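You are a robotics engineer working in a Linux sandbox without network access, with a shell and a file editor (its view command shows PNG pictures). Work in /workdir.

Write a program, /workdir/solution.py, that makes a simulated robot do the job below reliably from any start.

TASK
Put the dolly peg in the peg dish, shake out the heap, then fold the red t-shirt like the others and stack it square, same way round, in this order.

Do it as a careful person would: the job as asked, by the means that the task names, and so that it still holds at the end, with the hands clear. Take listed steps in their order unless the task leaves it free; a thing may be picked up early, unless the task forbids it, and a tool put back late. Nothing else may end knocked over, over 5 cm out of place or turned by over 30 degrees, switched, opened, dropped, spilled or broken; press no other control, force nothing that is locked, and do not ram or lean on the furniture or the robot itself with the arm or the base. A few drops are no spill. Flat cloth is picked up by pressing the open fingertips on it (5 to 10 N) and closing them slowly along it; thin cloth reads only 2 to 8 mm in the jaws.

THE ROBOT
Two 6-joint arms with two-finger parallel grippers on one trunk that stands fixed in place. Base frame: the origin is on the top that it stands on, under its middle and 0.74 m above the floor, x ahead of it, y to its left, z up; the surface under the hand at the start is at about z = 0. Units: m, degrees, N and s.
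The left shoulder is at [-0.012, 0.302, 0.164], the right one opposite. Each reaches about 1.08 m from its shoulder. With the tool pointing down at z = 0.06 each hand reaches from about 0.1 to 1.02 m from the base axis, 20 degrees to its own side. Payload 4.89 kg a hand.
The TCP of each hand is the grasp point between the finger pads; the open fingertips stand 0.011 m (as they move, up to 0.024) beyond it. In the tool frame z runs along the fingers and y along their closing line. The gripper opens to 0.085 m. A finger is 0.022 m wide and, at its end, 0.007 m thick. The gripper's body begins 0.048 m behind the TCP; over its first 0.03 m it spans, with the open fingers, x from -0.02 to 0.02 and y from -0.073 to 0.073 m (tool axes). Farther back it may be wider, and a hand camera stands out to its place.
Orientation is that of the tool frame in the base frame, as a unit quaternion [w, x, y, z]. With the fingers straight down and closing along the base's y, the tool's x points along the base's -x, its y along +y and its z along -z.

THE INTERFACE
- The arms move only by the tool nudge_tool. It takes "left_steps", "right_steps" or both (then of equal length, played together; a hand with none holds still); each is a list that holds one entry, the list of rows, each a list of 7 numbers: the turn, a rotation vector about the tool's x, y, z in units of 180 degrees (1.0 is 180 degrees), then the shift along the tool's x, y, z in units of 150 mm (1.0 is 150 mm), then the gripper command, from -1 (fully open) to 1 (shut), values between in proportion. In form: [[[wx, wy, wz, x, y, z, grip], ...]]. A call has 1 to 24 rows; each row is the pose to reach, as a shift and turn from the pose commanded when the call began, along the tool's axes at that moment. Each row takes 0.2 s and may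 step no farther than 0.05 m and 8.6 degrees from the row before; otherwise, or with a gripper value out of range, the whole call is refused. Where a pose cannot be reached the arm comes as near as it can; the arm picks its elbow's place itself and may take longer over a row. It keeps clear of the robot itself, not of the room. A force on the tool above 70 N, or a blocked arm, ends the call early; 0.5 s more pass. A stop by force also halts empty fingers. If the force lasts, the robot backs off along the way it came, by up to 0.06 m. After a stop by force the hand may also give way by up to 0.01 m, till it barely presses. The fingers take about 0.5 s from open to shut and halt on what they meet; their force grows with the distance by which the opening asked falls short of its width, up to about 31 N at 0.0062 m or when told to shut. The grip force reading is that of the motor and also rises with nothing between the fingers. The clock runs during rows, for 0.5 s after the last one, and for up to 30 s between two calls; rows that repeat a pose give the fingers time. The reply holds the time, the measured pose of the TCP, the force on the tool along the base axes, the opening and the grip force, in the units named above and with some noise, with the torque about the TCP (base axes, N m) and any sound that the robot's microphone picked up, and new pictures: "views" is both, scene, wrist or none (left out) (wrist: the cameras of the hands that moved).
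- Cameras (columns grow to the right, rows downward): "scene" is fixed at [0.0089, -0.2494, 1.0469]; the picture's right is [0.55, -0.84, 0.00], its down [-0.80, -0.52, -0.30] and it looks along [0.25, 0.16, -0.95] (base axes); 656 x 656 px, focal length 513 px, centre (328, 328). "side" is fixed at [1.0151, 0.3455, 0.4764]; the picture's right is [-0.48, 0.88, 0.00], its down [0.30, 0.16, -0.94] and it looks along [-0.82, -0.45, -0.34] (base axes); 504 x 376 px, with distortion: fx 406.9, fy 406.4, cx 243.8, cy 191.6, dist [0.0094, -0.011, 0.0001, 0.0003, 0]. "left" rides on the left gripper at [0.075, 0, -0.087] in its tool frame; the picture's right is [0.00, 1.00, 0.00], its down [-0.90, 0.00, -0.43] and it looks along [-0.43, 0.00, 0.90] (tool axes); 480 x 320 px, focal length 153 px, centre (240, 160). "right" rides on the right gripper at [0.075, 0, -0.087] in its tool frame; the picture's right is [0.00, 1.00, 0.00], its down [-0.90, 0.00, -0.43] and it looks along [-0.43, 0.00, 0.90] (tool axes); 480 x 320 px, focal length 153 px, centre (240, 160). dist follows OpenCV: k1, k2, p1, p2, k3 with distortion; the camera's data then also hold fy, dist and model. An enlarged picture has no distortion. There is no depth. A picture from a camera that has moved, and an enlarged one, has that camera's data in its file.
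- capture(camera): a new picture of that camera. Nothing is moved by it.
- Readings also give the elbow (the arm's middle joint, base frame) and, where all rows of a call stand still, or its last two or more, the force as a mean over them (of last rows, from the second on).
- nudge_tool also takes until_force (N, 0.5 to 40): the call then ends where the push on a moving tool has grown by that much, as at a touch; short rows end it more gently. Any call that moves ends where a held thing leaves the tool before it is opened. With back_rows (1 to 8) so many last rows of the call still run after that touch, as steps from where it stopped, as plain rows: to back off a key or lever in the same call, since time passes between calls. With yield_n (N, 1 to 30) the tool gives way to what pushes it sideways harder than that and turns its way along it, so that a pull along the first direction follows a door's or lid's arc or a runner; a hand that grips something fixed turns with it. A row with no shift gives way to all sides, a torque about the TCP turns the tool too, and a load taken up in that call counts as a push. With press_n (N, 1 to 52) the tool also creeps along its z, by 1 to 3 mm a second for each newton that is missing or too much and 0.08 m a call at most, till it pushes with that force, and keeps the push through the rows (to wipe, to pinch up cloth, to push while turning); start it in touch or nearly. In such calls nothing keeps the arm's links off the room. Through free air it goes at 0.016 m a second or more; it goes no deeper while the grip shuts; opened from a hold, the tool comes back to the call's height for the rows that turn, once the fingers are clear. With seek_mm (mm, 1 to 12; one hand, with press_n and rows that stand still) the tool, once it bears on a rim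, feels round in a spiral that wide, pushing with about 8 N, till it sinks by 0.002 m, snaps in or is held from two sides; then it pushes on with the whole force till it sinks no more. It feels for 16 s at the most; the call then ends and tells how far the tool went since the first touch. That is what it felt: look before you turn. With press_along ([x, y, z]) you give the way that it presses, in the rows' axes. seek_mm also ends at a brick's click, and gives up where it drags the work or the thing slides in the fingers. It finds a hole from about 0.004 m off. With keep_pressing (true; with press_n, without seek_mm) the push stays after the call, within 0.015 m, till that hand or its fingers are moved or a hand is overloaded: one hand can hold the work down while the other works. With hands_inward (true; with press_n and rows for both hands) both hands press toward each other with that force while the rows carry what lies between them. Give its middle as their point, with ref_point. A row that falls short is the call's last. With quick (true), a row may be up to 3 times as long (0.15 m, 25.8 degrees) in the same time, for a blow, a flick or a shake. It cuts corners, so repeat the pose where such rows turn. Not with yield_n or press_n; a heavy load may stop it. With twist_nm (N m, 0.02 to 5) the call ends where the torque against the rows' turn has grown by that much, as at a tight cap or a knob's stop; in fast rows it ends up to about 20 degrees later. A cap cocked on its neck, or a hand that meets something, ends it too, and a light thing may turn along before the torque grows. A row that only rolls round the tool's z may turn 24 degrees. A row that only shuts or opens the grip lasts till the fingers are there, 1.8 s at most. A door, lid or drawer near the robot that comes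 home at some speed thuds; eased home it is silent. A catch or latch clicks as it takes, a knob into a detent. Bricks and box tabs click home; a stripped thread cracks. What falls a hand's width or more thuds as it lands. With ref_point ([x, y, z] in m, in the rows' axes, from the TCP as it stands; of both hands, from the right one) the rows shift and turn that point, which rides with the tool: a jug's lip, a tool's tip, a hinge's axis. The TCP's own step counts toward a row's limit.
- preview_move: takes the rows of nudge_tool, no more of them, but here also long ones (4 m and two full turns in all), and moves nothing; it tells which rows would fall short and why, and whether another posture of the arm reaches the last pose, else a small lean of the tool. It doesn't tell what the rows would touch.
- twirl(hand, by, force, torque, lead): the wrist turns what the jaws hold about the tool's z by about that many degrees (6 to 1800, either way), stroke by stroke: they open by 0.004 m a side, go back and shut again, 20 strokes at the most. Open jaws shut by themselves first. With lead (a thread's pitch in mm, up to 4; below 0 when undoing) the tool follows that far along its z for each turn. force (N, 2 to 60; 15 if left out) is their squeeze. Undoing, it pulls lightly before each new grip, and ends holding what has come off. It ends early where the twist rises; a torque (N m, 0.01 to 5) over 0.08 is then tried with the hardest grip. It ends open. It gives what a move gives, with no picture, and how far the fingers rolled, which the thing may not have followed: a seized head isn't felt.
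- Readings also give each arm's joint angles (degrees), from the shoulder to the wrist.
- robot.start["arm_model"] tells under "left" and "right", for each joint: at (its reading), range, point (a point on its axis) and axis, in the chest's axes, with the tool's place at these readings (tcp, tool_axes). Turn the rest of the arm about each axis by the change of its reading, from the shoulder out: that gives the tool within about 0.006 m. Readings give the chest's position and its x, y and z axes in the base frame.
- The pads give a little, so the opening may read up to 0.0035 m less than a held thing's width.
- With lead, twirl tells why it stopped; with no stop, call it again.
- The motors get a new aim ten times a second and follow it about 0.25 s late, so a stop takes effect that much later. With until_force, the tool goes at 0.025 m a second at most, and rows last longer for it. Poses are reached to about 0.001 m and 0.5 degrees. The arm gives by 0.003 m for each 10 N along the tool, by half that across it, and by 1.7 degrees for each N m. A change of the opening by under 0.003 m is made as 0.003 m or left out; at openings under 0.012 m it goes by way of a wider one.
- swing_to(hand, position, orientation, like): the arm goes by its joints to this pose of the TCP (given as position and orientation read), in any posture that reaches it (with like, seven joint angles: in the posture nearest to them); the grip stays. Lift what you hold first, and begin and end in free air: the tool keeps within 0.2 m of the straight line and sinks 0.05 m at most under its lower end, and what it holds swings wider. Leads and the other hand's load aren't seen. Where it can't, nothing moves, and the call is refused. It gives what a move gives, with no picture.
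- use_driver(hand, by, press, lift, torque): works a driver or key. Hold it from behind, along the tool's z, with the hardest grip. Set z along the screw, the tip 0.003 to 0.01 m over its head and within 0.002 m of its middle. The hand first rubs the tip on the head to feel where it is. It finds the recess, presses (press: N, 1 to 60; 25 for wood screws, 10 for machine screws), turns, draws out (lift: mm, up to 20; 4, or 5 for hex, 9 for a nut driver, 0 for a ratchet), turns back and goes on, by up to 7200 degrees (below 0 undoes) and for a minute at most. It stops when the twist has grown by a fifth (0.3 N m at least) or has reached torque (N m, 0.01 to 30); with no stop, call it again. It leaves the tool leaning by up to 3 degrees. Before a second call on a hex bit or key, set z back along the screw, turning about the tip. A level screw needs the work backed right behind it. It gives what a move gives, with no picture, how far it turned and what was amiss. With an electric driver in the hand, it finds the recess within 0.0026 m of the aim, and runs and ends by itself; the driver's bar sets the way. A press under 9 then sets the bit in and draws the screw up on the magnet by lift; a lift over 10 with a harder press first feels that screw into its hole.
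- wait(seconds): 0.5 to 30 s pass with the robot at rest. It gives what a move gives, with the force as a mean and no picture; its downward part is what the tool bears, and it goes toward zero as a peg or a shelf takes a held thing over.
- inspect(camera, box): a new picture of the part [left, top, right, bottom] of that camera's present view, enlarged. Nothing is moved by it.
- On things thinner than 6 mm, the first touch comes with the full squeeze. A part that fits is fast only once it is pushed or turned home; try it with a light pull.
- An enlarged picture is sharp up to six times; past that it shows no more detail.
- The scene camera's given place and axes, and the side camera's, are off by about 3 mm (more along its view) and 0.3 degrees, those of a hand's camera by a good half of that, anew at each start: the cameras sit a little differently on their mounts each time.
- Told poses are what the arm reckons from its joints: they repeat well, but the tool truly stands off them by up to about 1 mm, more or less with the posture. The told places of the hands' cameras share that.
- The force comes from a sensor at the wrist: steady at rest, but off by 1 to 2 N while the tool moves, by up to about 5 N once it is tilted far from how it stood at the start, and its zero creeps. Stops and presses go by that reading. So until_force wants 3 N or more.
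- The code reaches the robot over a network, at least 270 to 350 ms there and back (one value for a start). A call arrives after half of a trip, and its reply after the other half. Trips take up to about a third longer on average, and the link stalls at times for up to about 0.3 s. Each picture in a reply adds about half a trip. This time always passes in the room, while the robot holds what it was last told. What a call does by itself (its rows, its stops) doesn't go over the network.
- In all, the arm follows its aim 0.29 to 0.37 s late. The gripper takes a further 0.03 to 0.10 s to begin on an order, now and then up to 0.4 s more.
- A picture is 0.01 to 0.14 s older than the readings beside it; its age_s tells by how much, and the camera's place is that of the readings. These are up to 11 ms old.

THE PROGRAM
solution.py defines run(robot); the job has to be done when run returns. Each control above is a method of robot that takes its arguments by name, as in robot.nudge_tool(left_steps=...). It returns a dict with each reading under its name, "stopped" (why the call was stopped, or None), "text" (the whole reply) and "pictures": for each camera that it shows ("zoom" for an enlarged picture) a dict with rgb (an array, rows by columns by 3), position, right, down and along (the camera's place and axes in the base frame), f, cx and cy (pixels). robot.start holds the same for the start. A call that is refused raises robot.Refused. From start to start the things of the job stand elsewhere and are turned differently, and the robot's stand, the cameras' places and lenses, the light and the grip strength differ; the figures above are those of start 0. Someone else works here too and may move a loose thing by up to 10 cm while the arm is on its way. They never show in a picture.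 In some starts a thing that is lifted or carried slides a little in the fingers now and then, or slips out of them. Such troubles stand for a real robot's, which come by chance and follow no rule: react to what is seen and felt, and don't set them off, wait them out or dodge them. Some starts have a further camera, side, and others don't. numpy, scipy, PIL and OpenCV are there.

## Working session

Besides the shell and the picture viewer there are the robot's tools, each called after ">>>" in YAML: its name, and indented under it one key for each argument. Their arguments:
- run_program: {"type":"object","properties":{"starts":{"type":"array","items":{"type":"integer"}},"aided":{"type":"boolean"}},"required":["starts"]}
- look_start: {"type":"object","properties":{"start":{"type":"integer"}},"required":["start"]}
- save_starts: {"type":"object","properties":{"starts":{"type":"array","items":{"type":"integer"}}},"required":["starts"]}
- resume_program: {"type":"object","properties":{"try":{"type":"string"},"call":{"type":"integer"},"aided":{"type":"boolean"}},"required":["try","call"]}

Start 0 reads:
time_s: 0.0
left_position: [0.4747, 0.0093, 0.2858]
left_orientation: [-0.001, 0.0, 1.0, 0.0]
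left_wrist_force: [0.0, 0.0, 0.0]
left_moment: [0.0, 0.0, 0.0]
left_opening: 0.0853
left_grasp_force: 0.0
left_joint angles: [31.4, 10.8, 0.0, 87.0, 97.8, 90.0, 31.4]
left_elbow: [0.124, 0.372, 0.5809]
right_position: [0.4294, -0.4931, 0.2871]
right_orientation: [0.001, 0.0, 1.0, 0.0]
right_wrist_force: [0.0, 0.0, 0.0]
right_moment: [0.0, 0.0, 0.0]
right_opening: 0.0853
right_grasp_force: 0.0
right_joint angles: [-32.0, -19.1, 0.0, 114.5, 95.5, 90.0, -32.0]
right_elbow: [-0.054, -0.3401, 0.5662]
chest position: [-0.0, 0.0, 0.164]
chest axes: [[1.0, 0.0, 0.0], [0.0, 1.0, 0.0], [0.0, 0.0, 1.0]]
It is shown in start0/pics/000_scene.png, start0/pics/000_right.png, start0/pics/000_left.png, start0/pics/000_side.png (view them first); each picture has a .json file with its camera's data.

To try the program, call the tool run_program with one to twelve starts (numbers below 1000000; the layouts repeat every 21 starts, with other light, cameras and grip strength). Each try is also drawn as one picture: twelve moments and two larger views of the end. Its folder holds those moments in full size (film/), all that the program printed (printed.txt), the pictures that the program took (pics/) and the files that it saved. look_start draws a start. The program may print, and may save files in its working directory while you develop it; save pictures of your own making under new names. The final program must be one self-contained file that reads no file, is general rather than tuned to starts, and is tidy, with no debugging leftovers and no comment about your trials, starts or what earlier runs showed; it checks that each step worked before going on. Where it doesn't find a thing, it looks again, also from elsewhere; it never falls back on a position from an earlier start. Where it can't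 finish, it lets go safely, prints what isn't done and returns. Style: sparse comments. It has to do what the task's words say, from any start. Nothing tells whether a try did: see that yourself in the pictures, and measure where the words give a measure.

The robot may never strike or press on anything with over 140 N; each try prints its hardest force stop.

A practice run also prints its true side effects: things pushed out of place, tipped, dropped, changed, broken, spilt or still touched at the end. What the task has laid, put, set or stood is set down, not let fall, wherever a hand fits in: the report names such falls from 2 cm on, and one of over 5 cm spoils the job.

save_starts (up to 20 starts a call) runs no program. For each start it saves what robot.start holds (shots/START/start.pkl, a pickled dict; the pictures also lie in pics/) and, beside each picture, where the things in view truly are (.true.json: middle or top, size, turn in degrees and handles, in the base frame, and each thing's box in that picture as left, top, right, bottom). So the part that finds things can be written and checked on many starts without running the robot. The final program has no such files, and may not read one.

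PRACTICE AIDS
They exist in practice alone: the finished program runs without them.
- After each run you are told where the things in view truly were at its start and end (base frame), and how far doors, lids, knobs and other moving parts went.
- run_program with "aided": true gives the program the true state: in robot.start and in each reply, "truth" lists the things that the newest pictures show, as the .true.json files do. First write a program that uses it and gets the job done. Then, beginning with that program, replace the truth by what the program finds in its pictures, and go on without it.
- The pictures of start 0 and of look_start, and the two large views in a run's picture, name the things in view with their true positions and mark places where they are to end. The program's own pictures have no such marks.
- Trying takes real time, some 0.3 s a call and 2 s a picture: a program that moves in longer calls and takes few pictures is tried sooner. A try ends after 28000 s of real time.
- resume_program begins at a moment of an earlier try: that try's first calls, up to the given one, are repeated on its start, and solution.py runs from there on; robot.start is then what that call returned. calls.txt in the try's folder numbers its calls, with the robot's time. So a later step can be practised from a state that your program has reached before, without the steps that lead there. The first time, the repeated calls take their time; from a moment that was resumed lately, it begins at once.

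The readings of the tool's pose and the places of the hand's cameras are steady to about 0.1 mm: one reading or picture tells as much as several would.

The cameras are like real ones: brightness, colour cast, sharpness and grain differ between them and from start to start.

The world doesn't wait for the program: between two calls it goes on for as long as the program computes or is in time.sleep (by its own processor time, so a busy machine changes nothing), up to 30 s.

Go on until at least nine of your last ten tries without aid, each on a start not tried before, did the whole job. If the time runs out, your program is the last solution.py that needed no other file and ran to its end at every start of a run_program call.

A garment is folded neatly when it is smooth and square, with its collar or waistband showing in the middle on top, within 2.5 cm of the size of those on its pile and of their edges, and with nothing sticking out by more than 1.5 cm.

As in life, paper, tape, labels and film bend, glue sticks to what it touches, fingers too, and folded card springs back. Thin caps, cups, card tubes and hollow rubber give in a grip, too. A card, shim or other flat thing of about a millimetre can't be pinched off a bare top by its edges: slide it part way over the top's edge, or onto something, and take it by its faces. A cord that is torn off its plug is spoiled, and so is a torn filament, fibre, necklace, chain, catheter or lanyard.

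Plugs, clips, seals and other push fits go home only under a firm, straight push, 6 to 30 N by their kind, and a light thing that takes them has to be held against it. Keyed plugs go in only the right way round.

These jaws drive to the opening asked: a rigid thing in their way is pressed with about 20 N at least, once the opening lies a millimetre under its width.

```bash
cd /workdir; ls -laR . | head -50; cat start0/pics/*.json; nproc; python3 -c "import cv2,scipy,numpy;print(cv2.__version__,scipy.__version__,numpy.__version__)"
```

```text
.:
total 16
drwxr-xr-x  4 agent agent 4096 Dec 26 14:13 .
drwxr-xr-x 22 root  root  4096 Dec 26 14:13 ..
drwxr-xr-x  2 agent agent 4096 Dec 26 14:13 pics
drwxr-xr-x  3 agent agent 4096 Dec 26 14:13 start0

./pics:
total 8
drwxr-xr-x 2 agent agent 4096 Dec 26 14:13 .
drwxr-xr-x 4 agent agent 4096 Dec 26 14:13 ..

./start0:
total 12
drwxr-xr-x 3 agent agent 4096 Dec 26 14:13 .
drwxr-xr-x 4 agent agent 4096 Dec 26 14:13 ..
drwxr-xr-x 2 agent agent 4096 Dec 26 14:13 pics

./start0/pics:
total 1364
drwxr-xr-x 2 agent agent   4096 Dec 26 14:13 .
drwxr-xr-x 3 agent agent   4096 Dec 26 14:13 ..
-rw-r--r-- 1 agent agent    195 Jan  1  1970 000_left.json
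-rw-r--r-- 1 agent agent 223554 Jan  1  1970 000_left.png
-rw-r--r-- 1 agent agent    193 Jan  1  1970 000_right.json
-rw-r--r-- 1 agent agent 237276 Jan  1  1970 000_right.png
-rw-r--r-- 1 agent agent    199 Jan  1  1970 000_scene.json
-rw-r--r-- 1 agent agent 647394 Jan  1  1970 000_scene.png
-rw-r--r-- 1 agent agent    274 Jan  1  1970 000_side.json
-rw-r--r-- 1 agent agent 255355 Jan  1  1970 000_side.png
{"position": [0.3993, 0.0092, 0.3741], "right": [0.0005, 1.0, 0.0008], "down": [0.9027, -0.0008, 0.4304], "along": [0.4304, 0.0005, -0.9027], "f": 153.2, "cx": 240.0, "cy": 160.0, "age_s": 0.106}{"position": [0.3546, -0.4924, 0.3739], "right": [0.0003, 1.0, 0.0], "down": [0.9013, -0.0003, 0.4332], "along": [0.4332, -0.0001, -0.9013], "f": 153.2, "cx": 240.0, "cy": 160.0, "age_s": 0.11}{"position": [0.0089, -0.2494, 1.0469], "right": [0.5451, -0.8384, 0.0], "down": [-0.7992, -0.5197, -0.3021], "along": [0.2532, 0.1647, -0.9533], "f": 513.4, "cx": 328.0, "cy": 328.0, "age_s": 0.118}{"position": [1.0151, 0.3455, 0.4764], "right": [-0.4793, 0.8777, 0.0], "down": [0.3001, 0.1639, -0.9397], "along": [-0.8248, -0.4504, -0.3419], "f": 406.9, "cx": 243.8, "cy": 191.6, "fy": 406.4, "dist": [0.0094, -0.011, 0.0001, 0.0003, 0], "model": "radial", "age_s": 0.11}2
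4.12.0 1.16.1 2.3.5
```

View /workdir/start0/pics/000_scene.png

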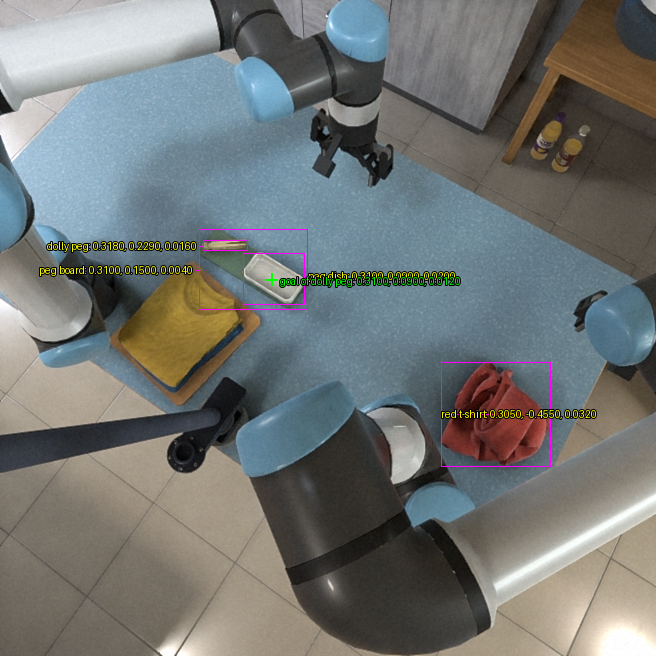

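View /workdir/start0/pics/000_side.png

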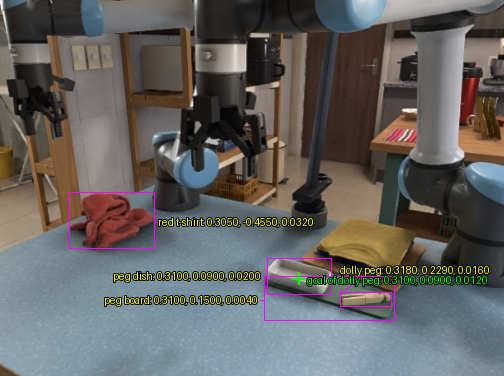

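View /workdir/start0/pics/000_left.png

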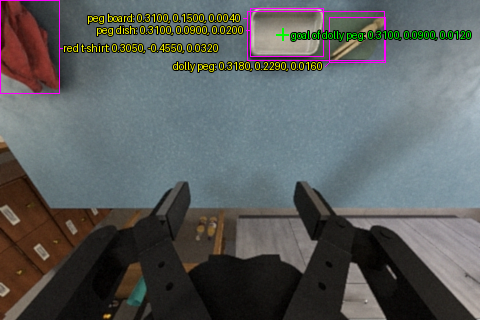

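View /workdir/start0/pics/000_right.png

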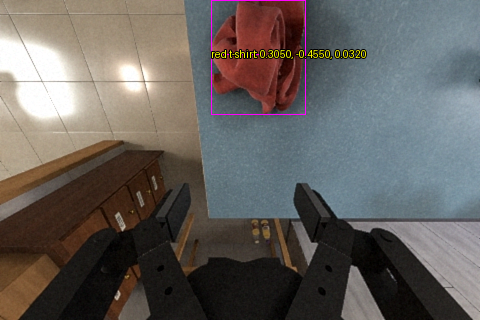

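>>> save_starts:
  starts: [0,1,2,3,4,5,6,7,8,9,10,11,12,13,14,15,16,17,18,19]

```text
shots/0: start.pkl, pics/000_scene.true.json, pics/000_right.true.json, pics/000_left.true.json, pics/000_side.true.json
shots/1: start.pkl, pics/000_scene.true.json, pics/000_right.true.json, pics/000_left.true.json, pics/000_side.true.json
shots/2: start.pkl, pics/000_scene.true.json, pics/000_right.true.json, pics/000_left.true.json, pics/000_side.true.json
shots/3: start.pkl, pics/000_scene.true.json, pics/000_right.true.json, pics/000_left.true.json, pics/000_side.true.json
shots/4: start.pkl, pics/000_scene.true.json, pics/000_right.true.json, pics/000_left.true.json, pics/000_side.true.json
shots/5: start.pkl, pics/000_scene.true.json, pics/000_right.true.json, pics/000_left.true.json, pics/000_side.true.json
shots/6: start.pkl, pics/000_scene.true.json, pics/000_right.true.json, pics/000_left.true.json, pics/000_side.true.json
shots/7: start.pkl, pics/000_scene.true.json, pics/000_right.true.json, pics/000_left.true.json, pics/000_side.true.json
shots/8: start.pkl, pics/000_scene.true.json, pics/000_right.true.json, pics/000_left.true.json, pics/000_side.true.json
shots/9: start.pkl, pics/000_scene.true.json, pics/000_right.true.json, pics/000_left.true.json, pics/000_side.true.json
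shots/10: start.pkl, pics/000_scene.true.json, pics/000_right.true.json, pics/000_left.true.json, pics/000_side.true.json
shots/11: start.pkl, pics/000_scene.true.json, pics/000_right.true.json, pics/000_left.true.json, pics/000_side.true.json
shots/12: start.pkl, pics/000_scene.true.json, pics/000_right.true.json, pics/000_left.true.json, pics/000_side.true.json
shots/13: start.pkl, pics/000_scene.true.json, pics/000_right.true.json, pics/000_left.true.json, pics/000_side.true.json
shots/14: start.pkl, pics/000_scene.true.json, pics/000_right.true.json, pics/000_left.true.json, pics/000_side.true.json
shots/15: start.pkl, pics/000_scene.true.json, pics/000_right.true.json, pics/000_left.true.json, pics/000_side.true.json
shots/16: start.pkl, pics/000_scene.true.json, pics/000_right.true.json, pics/000_left.true.json, pics/000_side.true.json
shots/17: start.pkl, pics/000_scene.true.json, pics/000_right.true.json, pics/000_left.true.json, pics/000_side.true.json
shots/18: start.pkl, pics/000_scene.true.json, pics/000_right.true.json, pics/000_left.true.json, pics/000_side.true.json
shots/19: start.pkl, pics/000_scene.true.json, pics/000_right.true.json, pics/000_left.true.json, pics/000_side.true.json
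```

>>> save_starts:
  starts: [20,21,22,23,24,25,26,27,28,29,30,31,32,33,34,35,36,37,38,39]

```text
shots/20: start.pkl, pics/000_scene.true.json, pics/000_right.true.json, pics/000_left.true.json, pics/000_side.true.json
shots/21: start.pkl, pics/000_scene.true.json, pics/000_right.true.json, pics/000_left.true.json, pics/000_side.true.json
shots/22: start.pkl, pics/000_scene.true.json, pics/000_right.true.json, pics/000_left.true.json, pics/000_side.true.json
shots/23: start.pkl, pics/000_scene.true.json, pics/000_right.true.json, pics/000_left.true.json, pics/000_side.true.json
shots/24: start.pkl, pics/000_scene.true.json, pics/000_right.true.json, pics/000_left.true.json, pics/000_side.true.json
shots/25: start.pkl, pics/000_scene.true.json, pics/000_right.true.json, pics/000_left.true.json, pics/000_side.true.json
shots/26: start.pkl, pics/000_scene.true.json, pics/000_right.true.json, pics/000_left.true.json, pics/000_side.true.json
shots/27: start.pkl, pics/000_scene.true.json, pics/000_right.true.json, pics/000_left.true.json, pics/000_side.true.json
shots/28: start.pkl, pics/000_scene.true.json, pics/000_right.true.json, pics/000_left.true.json, pics/000_side.true.json
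shots/29: start.pkl, pics/000_scene.true.json, pics/000_right.true.json, pics/000_left.true.json, pics/000_side.true.json
shots/30: start.pkl, pics/000_scene.true.json, pics/000_right.true.json, pics/000_left.true.json, pics/000_side.true.json
shots/31: start.pkl, pics/000_scene.true.json, pics/000_right.true.json, pics/000_left.true.json, pics/000_side.true.json
shots/32: start.pkl, pics/000_scene.true.json, pics/000_right.true.json, pics/000_left.true.json, pics/000_side.true.json
shots/33: start.pkl, pics/000_scene.true.json, pics/000_right.true.json, pics/000_left.true.json, pics/000_side.true.json
shots/34: start.pkl, pics/000_scene.true.json, pics/000_right.true.json, pics/000_left.true.json, pics/000_side.true.json
shots/35: start.pkl, pics/000_scene.true.json, pics/000_right.true.json, pics/000_left.true.json, pics/000_side.true.json
shots/36: start.pkl, pics/000_scene.true.json, pics/000_right.true.json, pics/000_left.true.json, pics/000_side.true.json
shots/37: start.pkl, pics/000_scene.true.json, pics/000_right.true.json, pics/000_left.true.json, pics/000_side.true.json
shots/38: start.pkl, pics/000_scene.true.json, pics/000_right.true.json, pics/000_left.true.json, pics/000_side.true.json
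shots/39: start.pkl, pics/000_scene.true.json, pics/000_right.true.json, pics/000_left.true.json, pics/000_side.true.json
```

```bash
cd /workdir; cat shots/0/pics/000_scene.true.json; echo; python3 -c "
import pickle,pprint
s=pickle.load(open('shots/0/start.pkl','rb'))
for k,v in s.items():
    if k!='pictures': print(k, v)
print({k:{a:(b.shape if hasattr(b,'shape') else b) for a,b in v.items()} for k,v in s['pictures'].items()})
"
mkdir -p v; python3 -c "
import cv2,numpy as np
for g in range(4):
    ims=[cv2.imread(f'shots/{i}/pics/000_scene.png') for i in range(g*6,g*6+6)]
    for i,im in enumerate(ims): cv2.putText(im,str(g*6+i),(10,30),0,1,(0,0,255),2)
    print([i.shape for i in ims])
    ims=[cv2.resize(i,(656,656)) for i in ims]
    cv2.imwrite(f'v/m{g}.png',np.vstack([np.hstack(ims[:3]),np.hstack(ims[3:])]))
"; free -g; pip list 2>/dev/null; which gcc g++ cc
```

```text
{"time_s": 0.0, "things": [{"name": "dolly peg", "centre": [0.318, 0.229, 0.016], "size": [0.097, 0.016, 0.016], "yaw": -53.0, "tilt": 0, "foot_top_z": [0.008, 0.024], "box": [203, 240, 247, 250]}, {"name": "peg dish", "top": [0.31, 0.09, 0.012], "size": [0.119, 0.06], "yaw": -90.0}, {"name": "red t-shirt", "centre": [0.305, -0.455, 0.032], "corners": [[0.396, -0.385, 0.007], [0.205, -0.386, 0.003], [0.235, -0.516, 0.003], [0.365, -0.545, 0.011]], "top_z": 0.103, "own_corners": [[0.289, -0.466, 0.021], [0.31, -0.468, 0.001], [0.316, -0.393, 0.001], [0.343, -0.555, 0.007]], "lies_open": 0.2, "neck": [0.368, -0.45, 0.001], "box": [441, 362, 550, 466]}, {"name": "peg dish", "centre": [0.31, 0.09, 0.02], "size": [0.125, 0.066, 0.024], "yaw": -90.0, "tilt": 0, "foot_top_z": [0.008, 0.032], "box": [243, 253, 304, 304]}, {"name": "peg board", "centre": [0.31, 0.15, 0.004], "size": [0.251, 0.072, 0.008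], "yaw": -90.0, "tilt": 0, "foot_top_z": [0.0, 0.008], "box": [199, 229, 307, 309]}]}
stopped None
text time_s: 0.0
left_position: [0.4747, 0.0093, 0.2858]
left_orientation: [-0.001, 0.0, 1.0, 0.0]
left_wrist_force: [0.0, 0.0, 0.0]
left_moment: [0.0, 0.0, 0.0]
left_opening: 0.0853
left_grasp_force: 0.0
left_joint angles: [31.4, 10.8, 0.0, 87.0, 97.8, 90.0, 31.4]
left_elbow: [0.124, 0.372, 0.5809]
right_position: [0.4294, -0.4931, 0.2871]
right_orientation: [0.001, 0.0, 1.0, 0.0]
right_wrist_force: [0.0, 0.0, 0.0]
right_moment: [0.0, 0.0, 0.0]
right_opening: 0.0853
right_grasp_force: 0.0
right_joint angles: [-32.0, -19.1, 0.0, 114.5, 95.5, 90.0, -32.0]
right_elbow: [-0.054, -0.3401, 0.5662]
chest position: [-0.0, 0.0, 0.164]
chest axes: [[1.0, 0.0, 0.0], [0.0, 1.0, 0.0], [0.0, 0.0, 1.0]]
time_s 0.0
left_position [0.4747, 0.0093, 0.2858]
left_orientation [-0.001, 0.0, 1.0, 0.0]
left_wrist_force [0.0, 0.0, 0.0]
left_moment [0.0, 0.0, 0.0]
left_opening 0.0853
left_grasp_force 0.0
left_joint angles [31.4, 10.8, 0.0, 87.0, 97.8, 90.0, 31.4]
left_elbow [0.124, 0.372, 0.5809]
right_position [0.4294, -0.4931, 0.2871]
right_orientation [0.001, 0.0, 1.0, 0.0]
right_wrist_force [0.0, 0.0, 0.0]
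right_moment [0.0, 0.0, 0.0]
right_opening 0.0853
right_grasp_force 0.0
right_joint angles [-32.0, -19.1, 0.0, 114.5, 95.5, 90.0, -32.0]
right_elbow [-0.054, -0.3401, 0.5662]
chest position [-0.0, 0.0, 0.164]
chest axes [[1.0, 0.0, 0.0], [0.0, 1.0, 0.0], [0.0, 0.0, 1.0]]
arm_model {'left': {'at': [31.44, 10.83, 0.0, 87.0, 97.76, 89.98, 31.41], 'range': [[-170.0, 170.0], [-95.0, 112.0], [0.0, 0.0], [2.0, 164.0], [-66.0, 273.0], [-170.0, 170.0], [-175.0, 175.0]], 'point': [[0.06, 0.42, 0.0], [-0.012, 0.3023, 0.0], [-0.012, 0.3023, 0.0], [0.1245, 0.3724, 0.4175], [0.4558, 0.1698, 0.3641], [0.3895, 0.0615, 0.3641], [0.4748, 0.0093, 0.264]], 'axis': [[0.0, 0.0, -1.0], [0.5216, 0.8532, 0.0], [0.0, 0.0, 0.0], [0.5216, 0.8532, 0.0], [-0.5216, -0.8532, 0.0], [0.8532, -0.5216, -0.0011], [0.0011, -0.0003, 1.0]], 'slides': [False, False, False, False, False, False, False], 'tcp': [0.4746, 0.0094, 0.122], 'tool_axes': [[-1.0, 0.0006, 0.0011], [0.0006, 1.0, 0.0003], [-0.0011, 0.0003, -1.0]]}, 'right': {'at': [-32.02, -19.06, 0.0, 114.45, 95.5, 89.97, -31.99], 'range': [[-170.0, 170.0], [-95.0, 112.0], [0.0, 0.0], [2.0, 164.0], [-66.0, 273.0], [-170.0, 170.0], [-175.0, 175.0]], 'point': [[0.06, -0.42, 0.0], [0.1332, -0.303, 0.0], [0.1332, -0.303, 0.0], [-0.054, -0.3405, 0.4017], [0.2769, -0.5474, 0.3649], [0.3443, -0.4397, 0.3649], [0.4292, -0.4928, 0.2651]], 'axis': [[0.0, 0.0, 1.0], [0.5302, 0.8479, 0.0], [0.0, 0.0, 0.0], [0.5302, 0.8479, 0.0], [-0.5302, -0.8479, 0.0], [-0.8479, 0.5302, -0.0019], [0.0019, -0.0006, -1.0]], 'slides': [False, False, False, False, False, False, False], 'tcp': [0.4295, -0.4929, 0.123], 'tool_axes': [[-1.0, 0.0004, -0.0019], [0.0004, 1.0, -0.0006], [0.0019, -0.0006, -1.0]]}}
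{'scene': {'position': (3,), 'right': (3,), 'down': (3,), 'along': (3,), 'f': 513.4, 'cx': 328.0, 'cy': 328.0, 'age_s': 0.118, 'rgb': (656, 656, 3)}, 'right': {'position': (3,), 'right': (3,), 'down': (3,), 'along': (3,), 'f': 153.2, 'cx': 240.0, 'cy': 160.0, 'age_s': 0.11, 'rgb': (320, 480, 3)}, 'left': {'position': (3,), 'right': (3,), 'down': (3,), 'along': (3,), 'f': 153.2, 'cx': 240.0, 'cy': 160.0, 'age_s': 0.106, 'rgb': (320, 480, 3)}, 'side': {'position': (3,), 'right': (3,), 'down': (3,), 'along': (3,), 'f': 406.9, 'cx': 243.8, 'cy': 191.6, 'fy': 406.4, 'dist': (5,), 'model': 'radial', 'age_s': 0.11, 'rgb': (376, 504, 3)}}
[(656, 656, 3), (656, 656, 3), (656, 656, 3), (656, 656, 3), (656, 656, 3), (656, 656, 3)]
[(656, 656, 3), (656, 656, 3), (656, 656, 3), (656, 656, 3), (656, 656, 3), (656, 656, 3)]
[(656, 656, 3), (656, 656, 3), (656, 656, 3), (656, 656, 3), (656, 656, 3), (656, 656, 3)]
[(656, 656, 3), (656, 656, 3), (656, 656, 3), (656, 656, 3), (656, 656, 3), (656, 656, 3)]
               total        used        free      shared  buff/cache   available
Mem:               3           0           3           0           0           3
Swap:              0           0           0which: no gcc in (/usr/local/sbin:/usr/local/bin:/usr/sbin:/usr/bin:/sbin:/bin)
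which: no g++ in (/usr/local/sbin:/usr/local/bin:/usr/sbin:/usr/bin:/sbin:/bin)
which: no cc in (/usr/local/sbin:/usr/local/bin:/usr/sbin:/usr/bin:/sbin:/bin)
```

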